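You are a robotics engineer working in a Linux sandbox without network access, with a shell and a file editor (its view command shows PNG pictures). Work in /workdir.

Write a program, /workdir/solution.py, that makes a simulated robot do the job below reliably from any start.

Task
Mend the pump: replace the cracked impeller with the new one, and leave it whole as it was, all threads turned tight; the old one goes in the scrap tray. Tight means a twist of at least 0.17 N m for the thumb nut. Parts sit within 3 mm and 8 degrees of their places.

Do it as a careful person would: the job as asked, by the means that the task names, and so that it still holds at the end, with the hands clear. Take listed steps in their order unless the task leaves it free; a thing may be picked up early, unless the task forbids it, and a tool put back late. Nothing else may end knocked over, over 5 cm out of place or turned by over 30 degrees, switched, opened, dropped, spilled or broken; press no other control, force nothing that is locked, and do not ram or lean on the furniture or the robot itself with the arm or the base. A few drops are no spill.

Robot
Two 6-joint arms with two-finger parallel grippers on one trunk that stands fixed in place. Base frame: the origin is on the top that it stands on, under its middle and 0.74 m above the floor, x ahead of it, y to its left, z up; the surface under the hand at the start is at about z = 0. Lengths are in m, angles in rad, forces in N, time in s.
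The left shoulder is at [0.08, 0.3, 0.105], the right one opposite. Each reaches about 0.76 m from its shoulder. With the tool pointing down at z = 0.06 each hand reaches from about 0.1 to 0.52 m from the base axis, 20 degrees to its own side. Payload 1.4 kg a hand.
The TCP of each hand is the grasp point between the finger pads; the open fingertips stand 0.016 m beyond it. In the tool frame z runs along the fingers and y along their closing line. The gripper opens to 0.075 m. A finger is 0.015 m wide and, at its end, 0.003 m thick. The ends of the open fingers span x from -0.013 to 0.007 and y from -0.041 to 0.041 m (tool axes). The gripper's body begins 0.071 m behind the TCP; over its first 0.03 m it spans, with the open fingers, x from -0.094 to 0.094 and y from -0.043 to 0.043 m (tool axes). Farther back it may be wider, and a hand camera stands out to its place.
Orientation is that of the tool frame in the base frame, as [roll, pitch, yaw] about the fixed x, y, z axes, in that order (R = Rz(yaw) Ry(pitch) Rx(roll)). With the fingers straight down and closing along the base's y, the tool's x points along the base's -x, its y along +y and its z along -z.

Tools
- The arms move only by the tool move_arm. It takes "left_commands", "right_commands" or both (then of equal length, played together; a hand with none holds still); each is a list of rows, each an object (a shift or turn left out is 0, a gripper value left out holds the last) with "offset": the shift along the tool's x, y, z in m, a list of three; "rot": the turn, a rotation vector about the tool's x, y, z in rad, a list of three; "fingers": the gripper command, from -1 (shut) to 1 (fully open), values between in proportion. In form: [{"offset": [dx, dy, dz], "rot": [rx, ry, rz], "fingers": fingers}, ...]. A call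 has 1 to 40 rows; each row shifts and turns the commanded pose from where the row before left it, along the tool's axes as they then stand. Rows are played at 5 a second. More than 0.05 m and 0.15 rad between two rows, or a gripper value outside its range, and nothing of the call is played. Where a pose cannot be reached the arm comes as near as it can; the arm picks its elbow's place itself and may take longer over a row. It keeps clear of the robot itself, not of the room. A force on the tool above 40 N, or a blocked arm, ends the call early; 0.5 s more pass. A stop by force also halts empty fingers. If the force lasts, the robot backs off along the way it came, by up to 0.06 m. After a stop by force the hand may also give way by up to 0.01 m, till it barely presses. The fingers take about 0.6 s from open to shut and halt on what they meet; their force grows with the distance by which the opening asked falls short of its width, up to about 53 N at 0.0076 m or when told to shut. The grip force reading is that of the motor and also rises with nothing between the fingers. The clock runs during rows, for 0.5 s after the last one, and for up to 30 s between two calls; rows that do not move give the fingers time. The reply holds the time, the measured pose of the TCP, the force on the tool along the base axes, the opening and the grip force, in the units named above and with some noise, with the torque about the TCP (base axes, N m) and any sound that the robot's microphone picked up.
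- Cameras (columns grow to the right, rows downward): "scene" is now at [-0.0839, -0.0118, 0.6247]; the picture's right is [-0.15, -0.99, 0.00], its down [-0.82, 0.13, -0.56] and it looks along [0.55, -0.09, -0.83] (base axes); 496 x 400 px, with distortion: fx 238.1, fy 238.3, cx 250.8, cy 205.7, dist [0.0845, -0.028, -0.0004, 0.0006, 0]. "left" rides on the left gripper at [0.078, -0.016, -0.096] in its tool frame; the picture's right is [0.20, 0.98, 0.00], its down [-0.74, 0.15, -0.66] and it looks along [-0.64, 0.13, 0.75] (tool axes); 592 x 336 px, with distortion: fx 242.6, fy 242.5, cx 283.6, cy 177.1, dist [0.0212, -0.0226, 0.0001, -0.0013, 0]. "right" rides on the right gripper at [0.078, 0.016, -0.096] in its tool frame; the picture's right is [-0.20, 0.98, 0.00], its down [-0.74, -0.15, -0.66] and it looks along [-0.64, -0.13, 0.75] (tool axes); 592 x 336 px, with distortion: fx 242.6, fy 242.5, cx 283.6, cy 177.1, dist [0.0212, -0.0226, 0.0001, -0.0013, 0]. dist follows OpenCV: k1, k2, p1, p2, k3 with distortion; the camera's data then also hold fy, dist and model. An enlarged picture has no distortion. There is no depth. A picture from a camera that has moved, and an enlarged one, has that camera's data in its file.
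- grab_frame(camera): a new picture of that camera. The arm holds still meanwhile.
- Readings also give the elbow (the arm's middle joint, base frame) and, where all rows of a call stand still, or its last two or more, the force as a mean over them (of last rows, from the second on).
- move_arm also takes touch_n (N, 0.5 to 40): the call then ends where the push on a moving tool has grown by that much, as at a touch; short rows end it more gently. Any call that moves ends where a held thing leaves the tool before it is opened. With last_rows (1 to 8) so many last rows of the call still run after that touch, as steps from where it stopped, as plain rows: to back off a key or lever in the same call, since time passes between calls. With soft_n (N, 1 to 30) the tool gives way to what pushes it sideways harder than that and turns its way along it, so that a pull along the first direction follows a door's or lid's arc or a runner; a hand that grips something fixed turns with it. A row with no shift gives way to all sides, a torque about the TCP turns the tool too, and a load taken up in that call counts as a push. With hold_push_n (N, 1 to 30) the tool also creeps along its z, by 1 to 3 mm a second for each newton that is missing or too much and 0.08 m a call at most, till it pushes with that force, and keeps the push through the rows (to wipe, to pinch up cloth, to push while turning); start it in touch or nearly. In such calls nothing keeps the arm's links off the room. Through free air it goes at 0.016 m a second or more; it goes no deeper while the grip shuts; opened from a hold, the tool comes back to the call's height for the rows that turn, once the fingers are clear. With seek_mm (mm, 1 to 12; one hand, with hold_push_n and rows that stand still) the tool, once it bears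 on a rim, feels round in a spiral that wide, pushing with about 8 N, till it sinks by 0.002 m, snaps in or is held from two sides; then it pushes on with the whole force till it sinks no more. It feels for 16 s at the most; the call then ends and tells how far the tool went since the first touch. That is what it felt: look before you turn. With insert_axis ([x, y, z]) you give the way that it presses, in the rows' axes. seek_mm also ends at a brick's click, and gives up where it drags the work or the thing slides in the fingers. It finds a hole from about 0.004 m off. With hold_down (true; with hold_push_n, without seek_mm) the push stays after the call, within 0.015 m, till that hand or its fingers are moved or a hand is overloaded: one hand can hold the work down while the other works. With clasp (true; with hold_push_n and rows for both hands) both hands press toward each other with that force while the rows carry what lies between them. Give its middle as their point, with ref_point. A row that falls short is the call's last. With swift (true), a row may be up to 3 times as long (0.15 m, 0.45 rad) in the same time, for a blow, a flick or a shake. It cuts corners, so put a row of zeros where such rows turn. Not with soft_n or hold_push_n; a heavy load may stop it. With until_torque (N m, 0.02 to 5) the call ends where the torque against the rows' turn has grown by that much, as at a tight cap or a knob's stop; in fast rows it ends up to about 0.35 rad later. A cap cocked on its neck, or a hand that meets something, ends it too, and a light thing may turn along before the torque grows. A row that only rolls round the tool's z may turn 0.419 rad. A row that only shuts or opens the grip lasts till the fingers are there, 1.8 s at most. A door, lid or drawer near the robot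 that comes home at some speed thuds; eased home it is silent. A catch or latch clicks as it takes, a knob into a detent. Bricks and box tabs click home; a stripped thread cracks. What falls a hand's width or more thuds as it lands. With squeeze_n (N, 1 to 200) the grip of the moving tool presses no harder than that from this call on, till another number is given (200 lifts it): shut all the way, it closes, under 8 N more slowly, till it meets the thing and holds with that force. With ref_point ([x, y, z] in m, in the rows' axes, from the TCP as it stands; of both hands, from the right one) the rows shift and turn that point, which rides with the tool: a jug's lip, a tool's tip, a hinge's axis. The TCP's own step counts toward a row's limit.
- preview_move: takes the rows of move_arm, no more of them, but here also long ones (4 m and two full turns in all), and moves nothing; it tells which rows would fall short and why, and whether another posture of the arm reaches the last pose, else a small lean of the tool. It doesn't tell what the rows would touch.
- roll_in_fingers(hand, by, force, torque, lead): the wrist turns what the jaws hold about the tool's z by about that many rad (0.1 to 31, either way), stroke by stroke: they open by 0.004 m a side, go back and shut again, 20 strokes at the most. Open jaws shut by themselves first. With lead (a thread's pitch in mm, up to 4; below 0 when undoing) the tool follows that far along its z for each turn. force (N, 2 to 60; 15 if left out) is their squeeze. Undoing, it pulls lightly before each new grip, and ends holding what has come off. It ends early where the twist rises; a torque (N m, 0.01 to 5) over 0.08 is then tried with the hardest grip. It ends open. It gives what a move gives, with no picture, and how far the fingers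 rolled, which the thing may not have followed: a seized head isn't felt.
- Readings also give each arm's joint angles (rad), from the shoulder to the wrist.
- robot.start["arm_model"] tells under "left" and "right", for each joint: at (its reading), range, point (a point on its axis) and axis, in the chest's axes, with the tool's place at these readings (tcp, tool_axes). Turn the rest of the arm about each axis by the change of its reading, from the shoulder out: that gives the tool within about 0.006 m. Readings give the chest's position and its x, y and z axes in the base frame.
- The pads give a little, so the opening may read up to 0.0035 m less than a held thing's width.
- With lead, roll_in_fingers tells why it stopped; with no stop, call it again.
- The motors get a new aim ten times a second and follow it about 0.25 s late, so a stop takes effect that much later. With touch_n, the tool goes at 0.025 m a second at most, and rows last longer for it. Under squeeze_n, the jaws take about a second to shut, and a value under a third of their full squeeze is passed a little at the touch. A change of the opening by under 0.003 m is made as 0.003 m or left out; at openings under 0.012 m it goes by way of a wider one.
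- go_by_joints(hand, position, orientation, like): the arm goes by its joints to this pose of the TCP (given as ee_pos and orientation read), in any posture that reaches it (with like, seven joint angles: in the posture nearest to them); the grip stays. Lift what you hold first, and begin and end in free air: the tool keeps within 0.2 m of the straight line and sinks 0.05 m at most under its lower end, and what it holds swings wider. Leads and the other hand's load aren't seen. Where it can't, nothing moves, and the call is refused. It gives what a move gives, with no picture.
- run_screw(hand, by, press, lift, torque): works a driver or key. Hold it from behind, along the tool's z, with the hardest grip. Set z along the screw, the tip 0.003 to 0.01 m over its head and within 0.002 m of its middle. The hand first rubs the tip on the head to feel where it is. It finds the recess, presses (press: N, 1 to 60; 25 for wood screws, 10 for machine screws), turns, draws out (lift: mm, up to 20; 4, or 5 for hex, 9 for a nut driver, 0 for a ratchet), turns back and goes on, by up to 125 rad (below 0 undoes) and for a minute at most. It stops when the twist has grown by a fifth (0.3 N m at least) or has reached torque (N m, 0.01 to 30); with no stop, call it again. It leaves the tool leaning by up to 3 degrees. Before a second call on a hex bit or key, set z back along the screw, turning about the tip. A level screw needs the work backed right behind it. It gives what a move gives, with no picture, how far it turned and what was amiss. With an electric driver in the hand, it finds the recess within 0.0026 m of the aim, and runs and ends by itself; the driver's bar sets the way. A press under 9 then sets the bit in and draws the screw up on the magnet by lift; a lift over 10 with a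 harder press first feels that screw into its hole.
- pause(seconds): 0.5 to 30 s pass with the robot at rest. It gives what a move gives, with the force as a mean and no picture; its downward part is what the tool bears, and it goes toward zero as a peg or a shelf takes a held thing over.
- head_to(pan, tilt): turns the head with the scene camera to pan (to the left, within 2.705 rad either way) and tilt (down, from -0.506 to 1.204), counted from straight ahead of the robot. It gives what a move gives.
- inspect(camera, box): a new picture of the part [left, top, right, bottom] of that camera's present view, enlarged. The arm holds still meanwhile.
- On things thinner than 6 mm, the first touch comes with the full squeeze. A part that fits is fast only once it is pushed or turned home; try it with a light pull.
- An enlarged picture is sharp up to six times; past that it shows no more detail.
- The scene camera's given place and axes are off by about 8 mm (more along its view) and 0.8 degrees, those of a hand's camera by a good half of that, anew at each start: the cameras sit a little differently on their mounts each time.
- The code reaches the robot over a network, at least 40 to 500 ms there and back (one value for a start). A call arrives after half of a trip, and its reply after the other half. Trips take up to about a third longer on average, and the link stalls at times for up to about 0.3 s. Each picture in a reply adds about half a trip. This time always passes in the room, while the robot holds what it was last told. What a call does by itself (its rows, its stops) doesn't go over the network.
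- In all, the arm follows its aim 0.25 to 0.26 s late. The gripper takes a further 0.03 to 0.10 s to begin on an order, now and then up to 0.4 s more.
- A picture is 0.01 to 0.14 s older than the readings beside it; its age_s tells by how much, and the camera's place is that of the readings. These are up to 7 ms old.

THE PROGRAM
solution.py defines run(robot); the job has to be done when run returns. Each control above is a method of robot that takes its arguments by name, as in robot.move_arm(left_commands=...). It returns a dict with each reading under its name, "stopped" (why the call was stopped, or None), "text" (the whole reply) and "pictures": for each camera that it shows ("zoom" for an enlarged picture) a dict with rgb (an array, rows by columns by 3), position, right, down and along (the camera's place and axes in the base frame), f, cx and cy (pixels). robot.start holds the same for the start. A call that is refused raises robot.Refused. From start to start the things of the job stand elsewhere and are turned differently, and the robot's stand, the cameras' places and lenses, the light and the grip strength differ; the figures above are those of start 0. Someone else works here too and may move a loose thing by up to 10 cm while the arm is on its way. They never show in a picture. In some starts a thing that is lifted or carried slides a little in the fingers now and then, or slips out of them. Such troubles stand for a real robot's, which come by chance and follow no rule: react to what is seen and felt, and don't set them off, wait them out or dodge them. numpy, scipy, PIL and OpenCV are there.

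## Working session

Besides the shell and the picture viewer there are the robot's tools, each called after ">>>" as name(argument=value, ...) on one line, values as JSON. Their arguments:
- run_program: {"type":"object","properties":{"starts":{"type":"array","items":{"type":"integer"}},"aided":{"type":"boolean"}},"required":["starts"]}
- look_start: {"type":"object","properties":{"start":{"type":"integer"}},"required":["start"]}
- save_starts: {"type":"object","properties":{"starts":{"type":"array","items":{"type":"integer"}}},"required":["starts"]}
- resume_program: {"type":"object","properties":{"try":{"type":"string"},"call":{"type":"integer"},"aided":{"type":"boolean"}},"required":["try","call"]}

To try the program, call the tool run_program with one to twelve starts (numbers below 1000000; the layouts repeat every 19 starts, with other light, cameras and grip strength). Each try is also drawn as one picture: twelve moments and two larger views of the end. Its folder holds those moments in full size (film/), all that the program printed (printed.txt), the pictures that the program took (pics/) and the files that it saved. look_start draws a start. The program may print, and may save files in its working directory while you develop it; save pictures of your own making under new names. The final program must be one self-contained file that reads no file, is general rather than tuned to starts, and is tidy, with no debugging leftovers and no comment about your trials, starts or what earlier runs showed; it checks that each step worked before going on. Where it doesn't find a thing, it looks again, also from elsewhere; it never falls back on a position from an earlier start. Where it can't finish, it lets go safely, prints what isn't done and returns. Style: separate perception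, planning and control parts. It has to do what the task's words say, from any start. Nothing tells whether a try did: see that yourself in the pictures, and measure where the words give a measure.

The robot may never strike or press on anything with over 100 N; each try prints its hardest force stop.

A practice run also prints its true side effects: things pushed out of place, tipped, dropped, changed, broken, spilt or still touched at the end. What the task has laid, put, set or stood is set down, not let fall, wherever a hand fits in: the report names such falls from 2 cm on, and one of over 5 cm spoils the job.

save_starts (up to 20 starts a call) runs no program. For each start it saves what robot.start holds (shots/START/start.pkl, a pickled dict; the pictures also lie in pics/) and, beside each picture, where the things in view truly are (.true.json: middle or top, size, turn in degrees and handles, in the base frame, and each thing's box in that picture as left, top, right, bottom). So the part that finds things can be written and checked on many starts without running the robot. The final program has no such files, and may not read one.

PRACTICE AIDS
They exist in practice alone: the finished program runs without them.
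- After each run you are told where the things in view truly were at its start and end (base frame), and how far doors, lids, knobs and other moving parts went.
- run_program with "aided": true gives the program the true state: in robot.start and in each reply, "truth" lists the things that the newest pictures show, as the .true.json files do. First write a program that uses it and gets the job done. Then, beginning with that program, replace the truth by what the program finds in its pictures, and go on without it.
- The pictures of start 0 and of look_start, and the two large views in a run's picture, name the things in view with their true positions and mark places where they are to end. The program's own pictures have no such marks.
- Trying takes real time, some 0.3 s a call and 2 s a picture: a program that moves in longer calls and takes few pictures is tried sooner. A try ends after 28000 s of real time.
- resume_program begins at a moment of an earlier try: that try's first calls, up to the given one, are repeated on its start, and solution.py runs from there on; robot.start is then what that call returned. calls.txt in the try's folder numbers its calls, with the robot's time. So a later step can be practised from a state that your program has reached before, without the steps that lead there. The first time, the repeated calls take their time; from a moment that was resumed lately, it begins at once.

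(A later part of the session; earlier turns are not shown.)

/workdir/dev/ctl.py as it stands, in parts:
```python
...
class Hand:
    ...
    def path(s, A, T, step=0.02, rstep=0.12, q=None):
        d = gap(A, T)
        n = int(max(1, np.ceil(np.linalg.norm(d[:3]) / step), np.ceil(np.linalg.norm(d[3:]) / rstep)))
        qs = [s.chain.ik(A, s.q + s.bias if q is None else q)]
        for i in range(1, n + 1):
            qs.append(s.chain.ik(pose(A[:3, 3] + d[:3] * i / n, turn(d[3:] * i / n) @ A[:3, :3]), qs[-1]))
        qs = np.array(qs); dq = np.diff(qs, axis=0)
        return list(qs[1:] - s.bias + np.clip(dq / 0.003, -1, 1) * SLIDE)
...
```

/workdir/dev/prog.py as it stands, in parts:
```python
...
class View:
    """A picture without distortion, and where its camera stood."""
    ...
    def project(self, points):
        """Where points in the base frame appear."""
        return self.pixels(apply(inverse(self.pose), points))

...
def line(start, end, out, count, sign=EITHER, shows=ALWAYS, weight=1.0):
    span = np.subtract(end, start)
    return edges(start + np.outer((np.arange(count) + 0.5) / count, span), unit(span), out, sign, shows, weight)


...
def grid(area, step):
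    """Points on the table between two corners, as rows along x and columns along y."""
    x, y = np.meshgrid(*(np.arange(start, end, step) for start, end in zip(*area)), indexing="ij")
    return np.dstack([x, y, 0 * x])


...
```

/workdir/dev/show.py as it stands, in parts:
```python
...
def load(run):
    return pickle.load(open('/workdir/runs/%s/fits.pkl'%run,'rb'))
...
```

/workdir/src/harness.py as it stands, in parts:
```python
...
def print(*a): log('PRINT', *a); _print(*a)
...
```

```bash
cd /workdir && sed -n 390,730p src/5_job.py
```

```text
    def set_down(self, arm, spot, leave_out=()):
        """Stands the held part on a spot, feeling for the surface, and sees that it stays there."""
        part = arm.holds
        goal = self.carry_over(arm, spot, 0.02, leave_out)
        self.regard_grip(arm)
        arm.move(raised(goal, 0.004) @ inverse(part.grip), 0.006)
        arm.slide(arm.chain.carrying(part.grip), raised(goal, -0.012), most_force=4)
        part.pose = levelled(arm.pose @ part.grip)
        self.release(arm, part)
        if not self.regard(arm, part, 0.008):
            raise Lost(part, arm, "does not stand where it was put")

    def put_aside(self, arm, part):
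        """Leaves a loose part standing on the table, where this arm can take it from straight above."""
        carrier = arm
        if not arm.holds:
            plans = {each: self.plan_grasp(each, part) for each in self.arms}
            carrier = min(plans, key=lambda each: plans[each][1] - 5 * (each is arm))
            if carrier is arm and part.pose[2, 3] < 0.008 and not tipped(part.pose) and not leaning(plans[arm][0]):
                return
            self.pick_up(carrier, part)
        self.set_down(carrier, self.resting_place(part, [arm] + [carrier] * (carrier is not arm)))

    def free_hands(self):
        """Lets go of whatever is held, where it is safe to, and rises clear."""
        for arm in self.away:
            if arm.holds and not arm.holds.fitted:
                self.put_aside(arm, arm.holds)
            else:
                arm.let_go(max(arm.opening, NUT_OPENING))
                arm.move(raised(arm.pose, 0.025), 0.012)

    # ---- mating

    def hover(self, arm, aim):
        """Holds the part where a dip of the shoulder will bring it to the aim, as the camera confirms."""
        part = arm.holds
        tolerance = np.array([0.0008, 0.0008, 0.002, 0.02, 0.02, part.turn_play])
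        for looks in range(5):
            self.sight_load(arm)
            chain = arm.chain.carrying(part.grip)
            q = chain.solve(aim, arm.q)
            q[SHOULDER] += 0.0055 / chain.pose_and_jacobian(q)[1][2, SHOULDER]
            miss = gap(chain.pose(arm.q), chain.pose(q))
            if looks == 4 or max(np.hypot(*miss[:2]) / tolerance[0], *np.abs(miss / tolerance)) < 1.4:
                return chain
            if np.linalg.norm(miss[:3]) > 0.005 or abs(miss[5]) > 0.05 + part.turn_play:
                arm.move(chain.pose(q) @ inverse(part.grip), 0.005)
            arm.settle(chain, chain.pose(q), tolerance, tries=5)

    def press_home(self, arm):
        """Pushes the held part straight down as far as it goes."""
        part = arm.holds
        chain = arm.chain.carrying(part.grip)
        now = levelled(chain.pose(arm.q))
        arm.slide(chain, raised(now, part.seat - 0.012 - now[2, 3]), part.push)

    def mate(self, arm, contact):
        """Brings the held part to the pose where it meets the pump, feels for the fit and pushes it on.

        A part that stays on top is at a known height, which shows how far along its line of sight the
        camera misplaces it; the next aim allows for that."""
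        part, error = arm.holds, np.zeros(3)
        self.travel(arm, raised(contact, 0.012) @ inverse(part.grip) @ pose((-0.03 * (part is self.cover), 0, 0)))
        for _ in range(5):
            chain = self.hover(arm, pose(error) @ contact)
            entry = part.entry + error[2]
            arm.dip(chain, chain.pose(arm.q)[2, 3] - entry + 0.005, force=1.5)
            arm.shut(FIRM)
            if chain.pose(arm.q)[2, 3] > entry - part.bite and not part.soft:
                arm.seek(max(part.push / 2, 3))
            self.press_home(arm)
            if chain.pose(arm.q)[2, 3] > entry - part.bite - 0.005:
                self.sight_load(arm)
            now = levelled(arm.pose @ part.grip)
            if now[2, 3] < entry - part.bite and apart(now, contact) < 0.004:
                part.fitted, part.pose = True, pose(self.in_pump(part, now[2, 3])[:3, 3], now[:3, :3])
                return
            sight = now[:3, 3] - (arm.pose @ arm.mount)[:3, 3]
            if abs(now[2, 3] - part.entry) < 0.005:
                error = sight / sight[2] * np.clip(now[2, 3] - part.entry, -0.003, 0.003)
            arm.slide(chain, raised(now, part.entry + 0.009 - now[2, 3]), part.push + 4)
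            arm.shut(part.squeeze)
        raise Trouble(f"the {part.name} would not go on")


# ======================================================================================
# The job
# ======================================================================================

LEAD = 0.001 / (2 * np.pi)  # of the studs' thread, per radian
THREAD_START = 0.082        # height of a nut's foot where its thread takes
TIGHT, TWIST = 0.17, 0.29   # N m: the twist that is asked for, and the twist aimed at
NUT_OPENING = 0.034


class Job(Handling):
    """Each step starts from what is known at the time, so that it can be taken up again after a mishap."""

    def __init__(self, robot):
        super().__init__(robot)
        self.worker, self.drags = None, [0.07]

    def survey(self):
        self.find_pump()
        for part in self.nuts + [self.cover, self.old]:
            part.pose = self.in_pump(part, part.seat)
        self.worker = min(self.arms, key=lambda arm: np.linalg.norm(arm.chain.foot - self.pump[:3, 3]))
        self.search(self.tray)
        self.search(self.new)

    # ---- the thumb nuts

    def nut_rolls(self, arm, nut):
        position = self.in_pump(nut, COVER_TOP + 0.003 + nut.hold_at)[:3, 3]
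        low, high = stroke_range(arm.chain, position, 0.012, hand_points(NUT_OPENING), self.blocks(arm, pump=False))
        if high - low < 0.5:
            raise Trouble(f"there is no room to turn the {nut.name}")
        return low, high

    def wind(self, arm, nut, roll, push=0.0):
        """Turns a gripped nut until the tool has this roll, following its thread."""
        start = arm.chain.roll_of(arm.pose)
        centre = np.r_[nut.pose[:2, 3], arm.pose[2, 3]]
        poses = arm.chain.sweep(arm.chain.tool_at(centre, start),
                                arm.chain.tool_at(centre + ((roll - start) * LEAD - push) * UP, roll), turn_pace=0.38)
        arm.play(arm.led(arm.chain.follow(poses, arm.q)), rest=0)
        angle = wrap(arm.chain.roll_of(arm.pose) - roll) + roll - start
        nut.pose = raised(nut.pose, angle * LEAD)
        return angle

    def regrip(self, arm, nut, roll, trim, look, squeeze=FIRM):
        """Opens the fingers, swings them back round a nut and shuts them; trim learns what the swing misses by."""
        arm.holds = None
        goal = arm.chain.tool_at(nut.grasp_point(), roll)
        start = arm.chain.tool_at(nut.grasp_point(), arm.chain.roll_of(arm.pose))
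        poses = arm.chain.sweep(start, pose(trim) @ goal, turn_pace=0.38)
        arm.play([arm.q, NUT_OPENING] + arm.led(arm.chain.follow(poses, arm.q)), rest=0)
        trim[:] = np.clip(trim + 0.5 * gap(arm.pose, goal)[:3], -0.003, 0.003)
        for _ in range(2):
            if look:
                self.gauge(arm, nut)
            arm.settle(arm.chain, arm.chain.tool_at(nut.grasp_point(), roll), (0.0025, 0.0025, 0.0025, 0.025, 0.025, 0.1), tries=3)
            if self.close_on(arm, nut, squeeze):
                return
            arm.let_go(NUT_OPENING)
            look = True
        raise Lost(nut, arm, "could not be gripped")

    def lifts_off(self, arm, roll):
        """Pulls lightly on a gripped nut; tells whether it has left its stud."""
        height = arm.pose[2, 3]
        upright = arm.chain.tool_at(arm.pose[:3, 3], roll)
        arm.move(raised(upright, 0.007))
        if arm.pose[2, 3] > height + 0.0015:
            arm.slide(arm.chain, raised(upright, 0.011), most_force=7)
            if arm.pose[2, 3] > height + 0.007:
                return True
            arm.move(upright)
        return False

    def unscrew(self, nut):
        arm = self.worker
        if nut.fitted:
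            low, high = self.nut_rolls(arm, nut)
            self.take_from_pump(arm, nut, low, NUT_OPENING)
            trim, turned = np.zeros(3), 0.0
            for strokes in itertools.count():
                turned += self.wind(arm, nut, high)
                if nut.pose[2, 3] > THREAD_START - 0.0003 and self.lifts_off(arm, high):
                    break
                if turned > 12 * 2 * np.pi or strokes > 80:
                    raise Trouble(f"the {nut.name} does not come off")
                self.regrip(arm, nut, low, trim, look=strokes % 4 == 0)
            nut.fitted = False
        self.put_aside(arm, nut)

    def twist(self, arm):
        """The twist on a nut that is being turned on: the reading, less the arm's own drag in free strokes."""
        return arm.twist - np.clip(np.median(self.drags), 0.04, 0.12)

    def screw_on(self, nut):
        arm = self.worker
        low, high = self.nut_rolls(arm, nut)
        if nut.fitted:
            self.take_from_pump(arm, nut, high, NUT_OPENING, SLIPPING)
        else:
            self.fetch(arm, nut)
            contact = self.in_pump(nut, nut.entry)[:3, 3]
            self.mate(arm, placed(*contact, tool_yaw(arm.chain.tool_at(contact, min(high, MOST_ROLL - 0.25)))))
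        trim = np.zeros(3)
        for strokes in range(int(14 * 2 * np.pi / (high - low))):
            left, starting = (nut.pose[2, 3] - nut.seat) / LEAD, nut.pose[2, 3] > THREAD_START - 0.001
            self.wind(arm, nut, np.clip(high - left, low, high), push=0.002 * starting)
            if left < high - low or self.twist(arm) > 0.08 and nut.pose[2, 3] < nut.seat + 0.0025:
                return self.release(arm, nut, NUT_OPENING)
            self.drags.append(arm.twist)
            self.regrip(arm, nut, high, trim, starting or strokes % 3 == 0 or left < 2 * (high - low), SLIPPING)
        raise Trouble(f"the {nut.name} does not run down its stud")

    def turn_tight(self, arm, nut, high, low, twists):
        """Turns a nut on in small steps; tells whether the twist got well above tight."""
        centre, roll = np.r_[nut.pose[:2, 3], arm.pose[2, 3]], high
        while roll > low:
            roll -= 0.06 if max(twists[-3:]) > 0.08 else 0.18
            arm.play(arm.led([arm.chain.solve(arm.chain.tool_at(centre, roll), arm.q)]), rest=2)
            twists.append(self.twist(arm))
            slipping = sum(twist > 1.2 * TIGHT for twist in twists) >= 10
            if min(twists[-1], twists[-2] + 0.07) >= TWIST or slipping:
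                return True
        return False

    def tighten(self, nut):
        arm = self.worker
        low, high = self.nut_rolls(arm, nut)
        self.take_from_pump(arm, nut, high, NUT_OPENING)
        twists = [0.1]  # the nut may be down already, so the first steps are small
        for _ in range(8):
            if self.turn_tight(arm, nut, high, low, twists):
                self.release(arm, nut, NUT_OPENING)
                if not self.gauge(arm, nut) or nut.pose[2, 3] > nut.seat + 0.0035:
                    raise Trouble(f"the {nut.name} is not seen down on the cover")
                return
            self.regrip(arm, nut, high, np.zeros(3), look=True)
        raise Trouble(f"the {nut.name} does not get tight")

    # ---- the cover and the impellers

    def take_by_the_middle(self, arm, part):
        above = self.in_pump(part, part.entry + part.hold_at)[:3, 3]
        tool, _ = best_grasp(arm.chain, above, 0.016, hand_points(part.open_width), self.blocks(arm, pump=False))
        self.take_from_pump(arm, part, arm.chain.roll_of(tool), part.open_width)

    def draw_out(self, arm, part, most_force):
        self.take_by_the_middle(arm, part)
        chain = arm.chain.carrying(part.grip)
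        arm.slide(chain, raised(part.pose, part.entry + 0.006 - part.pose[2, 3]), most_force)
        if chain.pose(arm.q)[2, 3] < part.entry:
            raise Trouble(f"the {part.name} is stuck")
        part.fitted = False

    def take_off_cover(self):
        if self.cover.fitted:
            self.draw_out(self.worker, self.cover, 20)
        self.put_aside(self.worker, self.cover)

    def scrap_old(self):
        if self.old_in_tray():
            return
        arm = self.arm_for(self.old.grasp_point() + 0.03 * UP, self.tray.pose[:3, 3] + 0.06 * UP)
        if self.old.fitted:
            self.draw_out(arm, self.old, 33)
        else:
            self.fetch(arm, self.old)
        for _ in range(3):
            self.carry_over(arm, self.tray.pose[:3, 3], TRAY_TOP + 0.018)
            if self.regard(arm, self.tray, 0.02):
                break
            self.search(self.tray, arm)
        self.set_down(arm, self.tray.pose[:3, 3] * (1, 1, 0) + TRAY_FLOOR * UP, [self.tray])
        if not self.regard(arm, self.tray, 0.01):
            raise Lost(self.tray, arm, "is no longer where it stood")
        if not self.old_in_tray():
            raise Trouble(f"the {self.old.name} is not in the tray")

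    def best_entry(self, arm, part, grip):
        """The cost of the best pose in which a part with this grip can meet the pump, and that pose."""
        points, blocks, choices = hand_points(part.open_width), self.blocks(arm, pump=False), []
        for yaw in np.arange(0, 2 * np.pi - 0.01, part.period):
            contact = self.in_pump(part, part.entry) @ placed(0, 0, 0, yaw)
            tool = raised(contact, 0.005) @ inverse(grip)
            strain = 100 * max(abs(arm.chain.roll_of(tool)) - MOST_ROLL + 0.15, 0) + 3 * (part is self.cover and yaw > 0)
            choices.append((strain + (grasp_cost(arm.chain, tool, 0.01, points, blocks) if strain < 20 else 1e3), contact))
        return min(choices, key=lambda choice: choice[0])

    def install(self, arm, part):
        """Fits a part and sees that it is home."""
        if part.fitted:
            self.take_by_the_middle(arm, part)
            arm.shut(FIRM)
            self.press_home(arm)
            part.pose = levelled(arm.pose @ part.grip)
        else:
            self.fetch(arm, part, lambda T: self.best_entry(arm, part, inverse(T) @ levelled(part.pose))[0])
            self.mate(arm, self.best_entry(arm, part, part.grip)[1])
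        self.release(arm, part)
        if not self.gauge(arm, part, 0.006):
            raise Lost(part, arm, "is not seen in its place")
        if part.pose[2, 3] > part.seat + 0.002:
            raise Trouble(f"the {part.name} is not home")
        part.pose[2, 3] = part.seat

    def fit_new(self):
        self.install(self.arm_for(self.new.grasp_point() + 0.02 * UP, self.pump[:3, 3] + 0.12 * UP), self.new)

    # ---- the whole

    def steps(self):
        return ([("find the pump and the parts", self.survey)]
                + [(f"take off {nut.name}", self.unscrew, nut) for nut in self.nuts]
                + [("take off the cover", self.take_off_cover), ("put the cracked impeller in the tray", self.scrap_old),
                   ("fit the new impeller", self.fit_new), ("put the cover on", lambda: self.install(self.worker, self.cover))]
                + [(f"screw on {nut.name}", self.screw_on, nut) for nut in self.nuts]
                + [(f"tighten {nut.name}", self.tighten, nut) for nut in self.nuts[::-1]]
                + [("clear the hands", self.clear_hands)])

    def carry_out(self, step, *args):
        """Does a step; after a mishap it frees the hands, finds what is lost and takes the step up again."""
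        lost = None
        for tries in itertools.count(1):
            try:
                if tries > 1:
                    self.free_hands()
                if lost:
                    self.search(lost.thing, lost.arm)
                    lost = None
                return step(*args)
            except Trouble as trouble:
                if tries == 7 or lost and not isinstance(trouble, Lost):
                    raise
                print(f"{trouble}; trying again")
                lost = trouble if isinstance(trouble, Lost) else None


def run(robot):
    job = Job(robot)
    steps = job.steps()
    for k, (name, step, *args) in enumerate(steps):
        try:
            job.carry_out(step, *args)
        except (Trouble, robot.Refused) as trouble:
            print(f"Stopped, because {trouble}. Not done: {'; '.join(name for name, *_ in steps[k:])}.")
            with contextlib.suppress(Trouble, robot.Refused):
                job.free_hands()
                job.clear_hands()
            return
    print("The pump is mended.")
```

```bash
cd /workdir && cat src/harness.py; cat mk.py; cat dev/x_drop.py; cat lg.sh; cat dev/ed.py; ls dev
```

```text
# ---------------------------------------------------------------- development harness
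import pickle, traceback, time, sys
np.set_printoptions(precision=4, suppress=True, linewidth=200)
PICS = []; SEEN = set(); DROP = {}
def log(*a):
    with open('log.txt', 'a') as f: _print(*a, file=f)
_print = print
def print(*a): log('PRINT', *a); _print(*a)
def mm(v): return '[' + ' '.join('%.1f' % (1000 * x) for x in v) + ']'
def dg(v): return '[' + ' '.join('%.1f' % np.degrees(x) for x in v) + ']'
class Counted:
    def __init__(s, robot, n=0): s.robot, s.n, s.start, s.Refused, s.last = robot, n, robot.start, robot.Refused, robot.start
    def __getattr__(s, k):
        if k.startswith('__'): raise AttributeError(k)
        def f(**kw):
            s.n += 1
            drop = k == 'move_arm' and DROP.pop('now', None)
            if drop:
                key = [x for x in kw if x.endswith('_commands')][0]; rows = [dict(x) for x in kw[key]]
                i = int(drop[0] * len(rows)); log('   EMULATED DROP row', i, 'of', len(rows))
                rows = (rows + [{}] * 4)[:i + 5]; rows = [dict(x) for x in rows] + [{}, {}]
                rows[i]['fingers'] = 2 * (drop[1] + 0.008) / 0.075 - 1; rows[i + 3]['fingers'] = -1.0; kw[key] = rows
            r = getattr(s.robot, k)(**kw)
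            if drop: r['stopped'] = 'emulated'
            if 'time_s' in r and 'left_ee_pos' in r: s.last = r
            if r.get('truth'):
                s.truth = r['truth']
                for t in s.truth:
                    if 'centre' not in t or t['name'] == 'scrap': continue
                    key = (t['name'], tuple(t['centre']), t['yaw'], t.get('tilt'))
                    if key not in SEEN: SEEN.add(key); log('      T', *key)
            extra = [l for l in r['text'].split('\n') if not l.startswith(('left_', 'right_', 'chest', 'head', 'time_s', 'left joints', 'right joints'))]
            if k in ('move_arm', 'go_by_joints') and (r.get('stopped') or extra): log('!!', s.n, k, r.get('stopped'), *extra)
            return r
        return f
def caller(depth=2):
    names = []; f = sys._getframe(depth)
    while f and len(names) < 3:
        if f.f_code.co_name not in ('wrapper', 'glide', '<listcomp>', 'run', '<lambda>', 'drive', 'measure', 'carry_out', '<genexpr>'): names.append(f.f_code.co_name)
        f = f.f_back
    return '<'.join(names)
_play = Arm.play
def play(s, *a, **k):
    try: return _play(s, *a, **k)
    finally:
        T = s.pose; r = s.robot.last; P = T @ s.holds.grip if s.holds else None
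        log(s.robot.n, '%.0f' % r['time_s'], s.side[0], caller(), mm(T[:3, 3]), dg(T[:2, 2]), 'roll %.2f' % s.chain.roll_of(T), 'lag', ((s.sent - s.q) * 1000).round().astype(int),
            'f', r[s.side + '_wrist_force'], 'mz', r[s.side + '_wrist_torque'][2], 'w', s.opening, *(['part', mm(P[:3, 3])] if s.holds else []))
Arm.play = play
_locate = locate
def locate(view, shape, guess, *a, **k):
    t = time.time(); fit = _locate(view, shape, guess, *a, **k); d = gap(guess, fit.pose)
    log('   fit', len(PICS), caller(), '%.2f' % fit.support, fit.count, 'at', mm(fit.pose[:3, 3]), 'by', mm(d[:3]), dg(d[3:]), '%.1fs' % (time.time() - t))
    v = copy.copy(view); v.channels = None; v.rgb = cv2.imencode('.png', view.rgb)[1]; v.covered = cv2.imencode('.png', view.covered)[1]
    PICS.append(dict(loose=1, view=v.__dict__, edges=shape.edges.tobytes(), posts=shape.posts, solids=shape.solids, guess=guess, a=a, k=k, fit=fit.pose, support=fit.support, count=fit.count, tag=caller()))
    return fit
_correct = Arm.correct
def correct(s, T):
    d = gap(s.pose, T); _correct(s, T)
    log('   corrected', mm(d[:3]), dg(d[3:]), 'bias', dg(s.errors[:6]), mm(s.errors[6:8]), dg(s.errors[8:]))
Arm.correct = correct
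_travel = Handling.travel
def travel(s, arm, *a, **k):
    if arm.holds:
        key = (arm.holds.name, 'in' if 'mate' in caller() else 'out')
        if key in DROP:
            s.go_home(s.other(arm)); DROP['now'] = DROP.pop(key), arm.holds.width
    return _travel(s, arm, *a, **k)
Handling.travel = travel
def posed(T): return '%s lean %.0f to %.0f' % (mm(T[:3, 3]), np.degrees(lean(T)), np.degrees(heading(T[:3, 2])))
_spot = Bench.spot
def spot(s, camera, thing, area):
    k = len(PICS); ok = _spot(s, camera, thing, area)
    top = max(range(k, len(PICS)), key=lambda i: PICS[i]['support'] * (PICS[i]['count'] > 30), default=None)
    log('FOUND' if ok else '   missed', getattr(camera, 'side', 'head'), top, top is not None and '%.2f' % PICS[top]['support'], posed(thing.pose) if ok else '')
    return ok
Bench.spot = spot
_regard = Bench.regard
def regard(s, arm, thing, *a, **k):
    n = len(PICS); ok = _regard(s, arm, thing, *a, **k)
    log('SEEN', arm.side[0], ok, n, '%.2f' % PICS[-1]['support'] if len(PICS) > n else 'hidden', posed(thing.pose))
    return ok
Bench.regard = regard
_close = Handling.close_on
def close_on(s, arm, part, *a):
    ok = _close(s, arm, part, *a)
    if not part.fitted: log('GRASP', arm.side[0], ok, arm.opening, posed(arm.pose))
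    return ok
Handling.close_on = close_on
def plan_drops(robot, names, ways, seed=0, chance=1.0):
    rng = np.random.default_rng(int(abs(robot.start['left_ee_pos'][2]) * 1e4 + robot.start['pictures']['scene']['f'] * 10) + seed)
    for n in names:
        for w in ways:
            f, c = rng.random(2)
            if c < chance: DROP[n, w] = 0.05 + 0.8 * f
NUTS = ['thumb nut %d' % k for k in (1, 2, 3)]
CLASSES = {c.__name__: c for c in (Job, Arm, Head, Nut, Cover, Tray, Impeller, NewImpeller, Chain, Block, Shape, View)}
class Saver(pickle.Pickler):
    def persistent_id(s, o):
        if isinstance(o, Counted): return 'robot'
        if isinstance(o, type) and o.__name__ in CLASSES: return o.__name__
class Loader(pickle.Unpickler):
    def persistent_load(s, k): return s.robot if k == 'robot' else CLASSES[k]
def checkpoint(job, k):
    Saver(open('ck_%s.pkl' % k, 'wb')).dump((job, job.head.robot.n, None))
    log('CHECKPOINT', k, 'call', job.head.robot.n)
def restore(robot, path):
    l = Loader(open('/workdir/runs/' + path, 'rb')); l.robot = Counted(robot)
    job, l.robot.n, _ = l.load()
    return job
def drive(robot, ck=None, first=0, last=99, then=None):
    k = None
    job = restore(robot, ck) if ck else Job(Counted(robot))
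    try:
        for k, (name, step, *args) in list(enumerate(job.steps()))[first:last + 1]:
            log('=== STEP', k, name); job.carry_out(step, *args); checkpoint(job, k)
        if then: then(job)
    except Exception:
        log(traceback.format_exc()); _print('step', k, traceback.format_exc()[-250:])
    finally:
        pickle.dump(PICS, open('fits.pkl', 'wb'))
import sys,glob
src=''.join(open(f).read() for f in sorted(glob.glob('/workdir/src/[0-9]*.py')))
open('/workdir/dev/prog.py','w').write(src)
if len(sys.argv)>1:
    a=sys.argv[1]
    src+=open('/workdir/src/harness.py').read()+'\n'+(open(a).read() if a.endswith('.py') else 'def run(robot): drive(robot, %s)\n'%a)
open('/workdir/solution.py','w').write(src.rstrip('\n')+'\n')
compile(src,'solution.py','exec')
def run(robot):
    plan_drops(robot, NUTS, ['out'])
    drive(robot, last=3)
#!/bin/bash
# lg.sh run from to : compact log (L=1 keeps the lag)
sed -n "${2:-1},${3:-99999}p" runs/$1/log.txt | sed -E 's/<<module>//; s/<_run_code//; s/ bias .*//; s/  +/ /g; s/\[ /[/g; s/,//g; s/^([0-9]+ [0-9]+ . [a-z_]+<[a-z_]+)<[a-z_]+/\1/' | if [ -z "$L" ]; then sed -E 's/lag \[[^]]*\] //'; else cat; fi | cut -c1-${W:-190}
class E:
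    def __init__(s,path): s.path='/workdir/'+path; s.s=open(s.path).read()
    def rep(s,a,b):
        assert s.s.count(a)==1,(s.s.count(a),a)
        s.s=s.s.replace(a,b); open(s.path,'w').write(s.s); return s
    def between(s,a,b,new):
        i=s.s.index(a); j=s.s.index(b,i) if b else len(s.s)
        s.s=s.s[:i]+new+s.s[j:]; open(s.path,'w').write(s.s); return s
ba0.py
ba1.py
ba2.py
ba3.py
base.py
bundle.py
ck.py
crops.py
ctl.py
dips.py
drops.py
ed.py
fit.py
geo.py
kin.py
lags.py
nuteval.py
nutrep.py
nutset.py
parts.py
prog.py
sh2.py
show.py
smoke.py
t1.py
t2.py
tight.py
x_drop.py
```

```bash
cd /workdir && python mk.py && cat > /tmp/top.py <<'E'
import sys,pickle; sys.path.insert(0,'/workdir/dev')
from prog import *
import json,glob
st=pickle.load(open('/workdir/shots/0/start.pkl','rb'))
v=View(st['pictures']['scene'])
g=grid(((-0.1,-0.5),(0.35,0.5)),0.001)
px=v.project(g).astype(np.float32)
im=cv2.remap(v.rgb,px[...,0],px[...,1],cv2.INTER_LINEAR)[::-1,::-1].copy()
for x in (0,.1,.2,.3): cv2.line(im,(0,int((.35-x)*1000)),(1000,int((.35-x)*1000)),(255,0,0),1)
for y in np.arange(-.4,.41,.1): cv2.line(im,(int((.5-y)*1000),0),(int((.5-y)*1000),450),(255,0,0),1)
cv2.imwrite('/tmp/a.png',im[...,::-1])
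for k in range(19):
    t=json.load(open(glob.glob(f'/workdir/shots/{k}/pics/*scene.true.json')[0]))
    t=t if isinstance(t,list) else t.get('things',t)
    print(k,[(x['name'][:5],np.round(x.get('centre',x.get('top'))[:2],2).tolist()) for x in t if x['name'] in('new impeller','scrap tray','scrap','cover')])
E
python /tmp/top.py
```

```text
0 [('new i', [0.19, 0.1]), ('scrap', [0.28, -0.26]), ('scrap', [0.28, -0.26])]
1 [('new i', [0.3, 0.12]), ('scrap', [0.19, -0.22]), ('scrap', [0.19, -0.22])]
2 [('new i', [0.17, 0.14]), ('scrap', [0.28, -0.13]), ('scrap', [0.28, -0.13])]
3 [('new i', [0.23, 0.26]), ('scrap', [0.25, -0.15]), ('scrap', [0.25, -0.15])]
4 [('new i', [0.17, 0.14]), ('scrap', [0.16, -0.08]), ('scrap', [0.16, -0.08])]
5 [('new i', [0.3, 0.13]), ('scrap', [0.23, -0.26]), ('scrap', [0.23, -0.26])]
6 [('new i', [0.22, 0.12]), ('scrap', [0.27, -0.19]), ('scrap', [0.27, -0.19])]
7 [('new i', [0.34, 0.15]), ('scrap', [0.28, -0.27]), ('scrap', [0.28, -0.27])]
8 [('new i', [0.25, 0.2]), ('scrap', [0.31, -0.18]), ('scrap', [0.31, -0.18])]
9 [('new i', [0.36, 0.21]), ('scrap', [0.14, -0.09]), ('scrap', [0.14, -0.09])]
10 [('new i', [0.29, 0.19]), ('scrap', [0.23, -0.16]), ('scrap', [0.23, -0.16])]
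11 [('new i', [0.18, -0.08]), ('scrap', [0.26, -0.21]), ('scrap', [0.26, -0.21])]
12 [('new i', [0.23, 0.06]), ('scrap', [0.26, -0.34]), ('scrap', [0.26, -0.34])]
13 [('new i', [0.2, 0.2]), ('scrap', [0.3, -0.29]), ('scrap', [0.3, -0.29])]
14 [('new i', [0.25, 0.18]), ('scrap', [0.24, -0.24]), ('scrap', [0.24, -0.24])]
15 [('new i', [0.22, 0.22]), ('scrap', [0.16, -0.14]), ('scrap', [0.16, -0.14])]
16 [('new i', [0.38, -0.01]), ('scrap', [0.22, -0.12]), ('scrap', [0.22, -0.12])]
17 [('new i', [0.16, 0.08]), ('scrap', [0.34, -0.28]), ('scrap', [0.34, -0.28])]
18 [('new i', [0.21, 0.24]), ('scrap', [0.29, -0.13]), ('scrap', [0.29, -0.13])]
```

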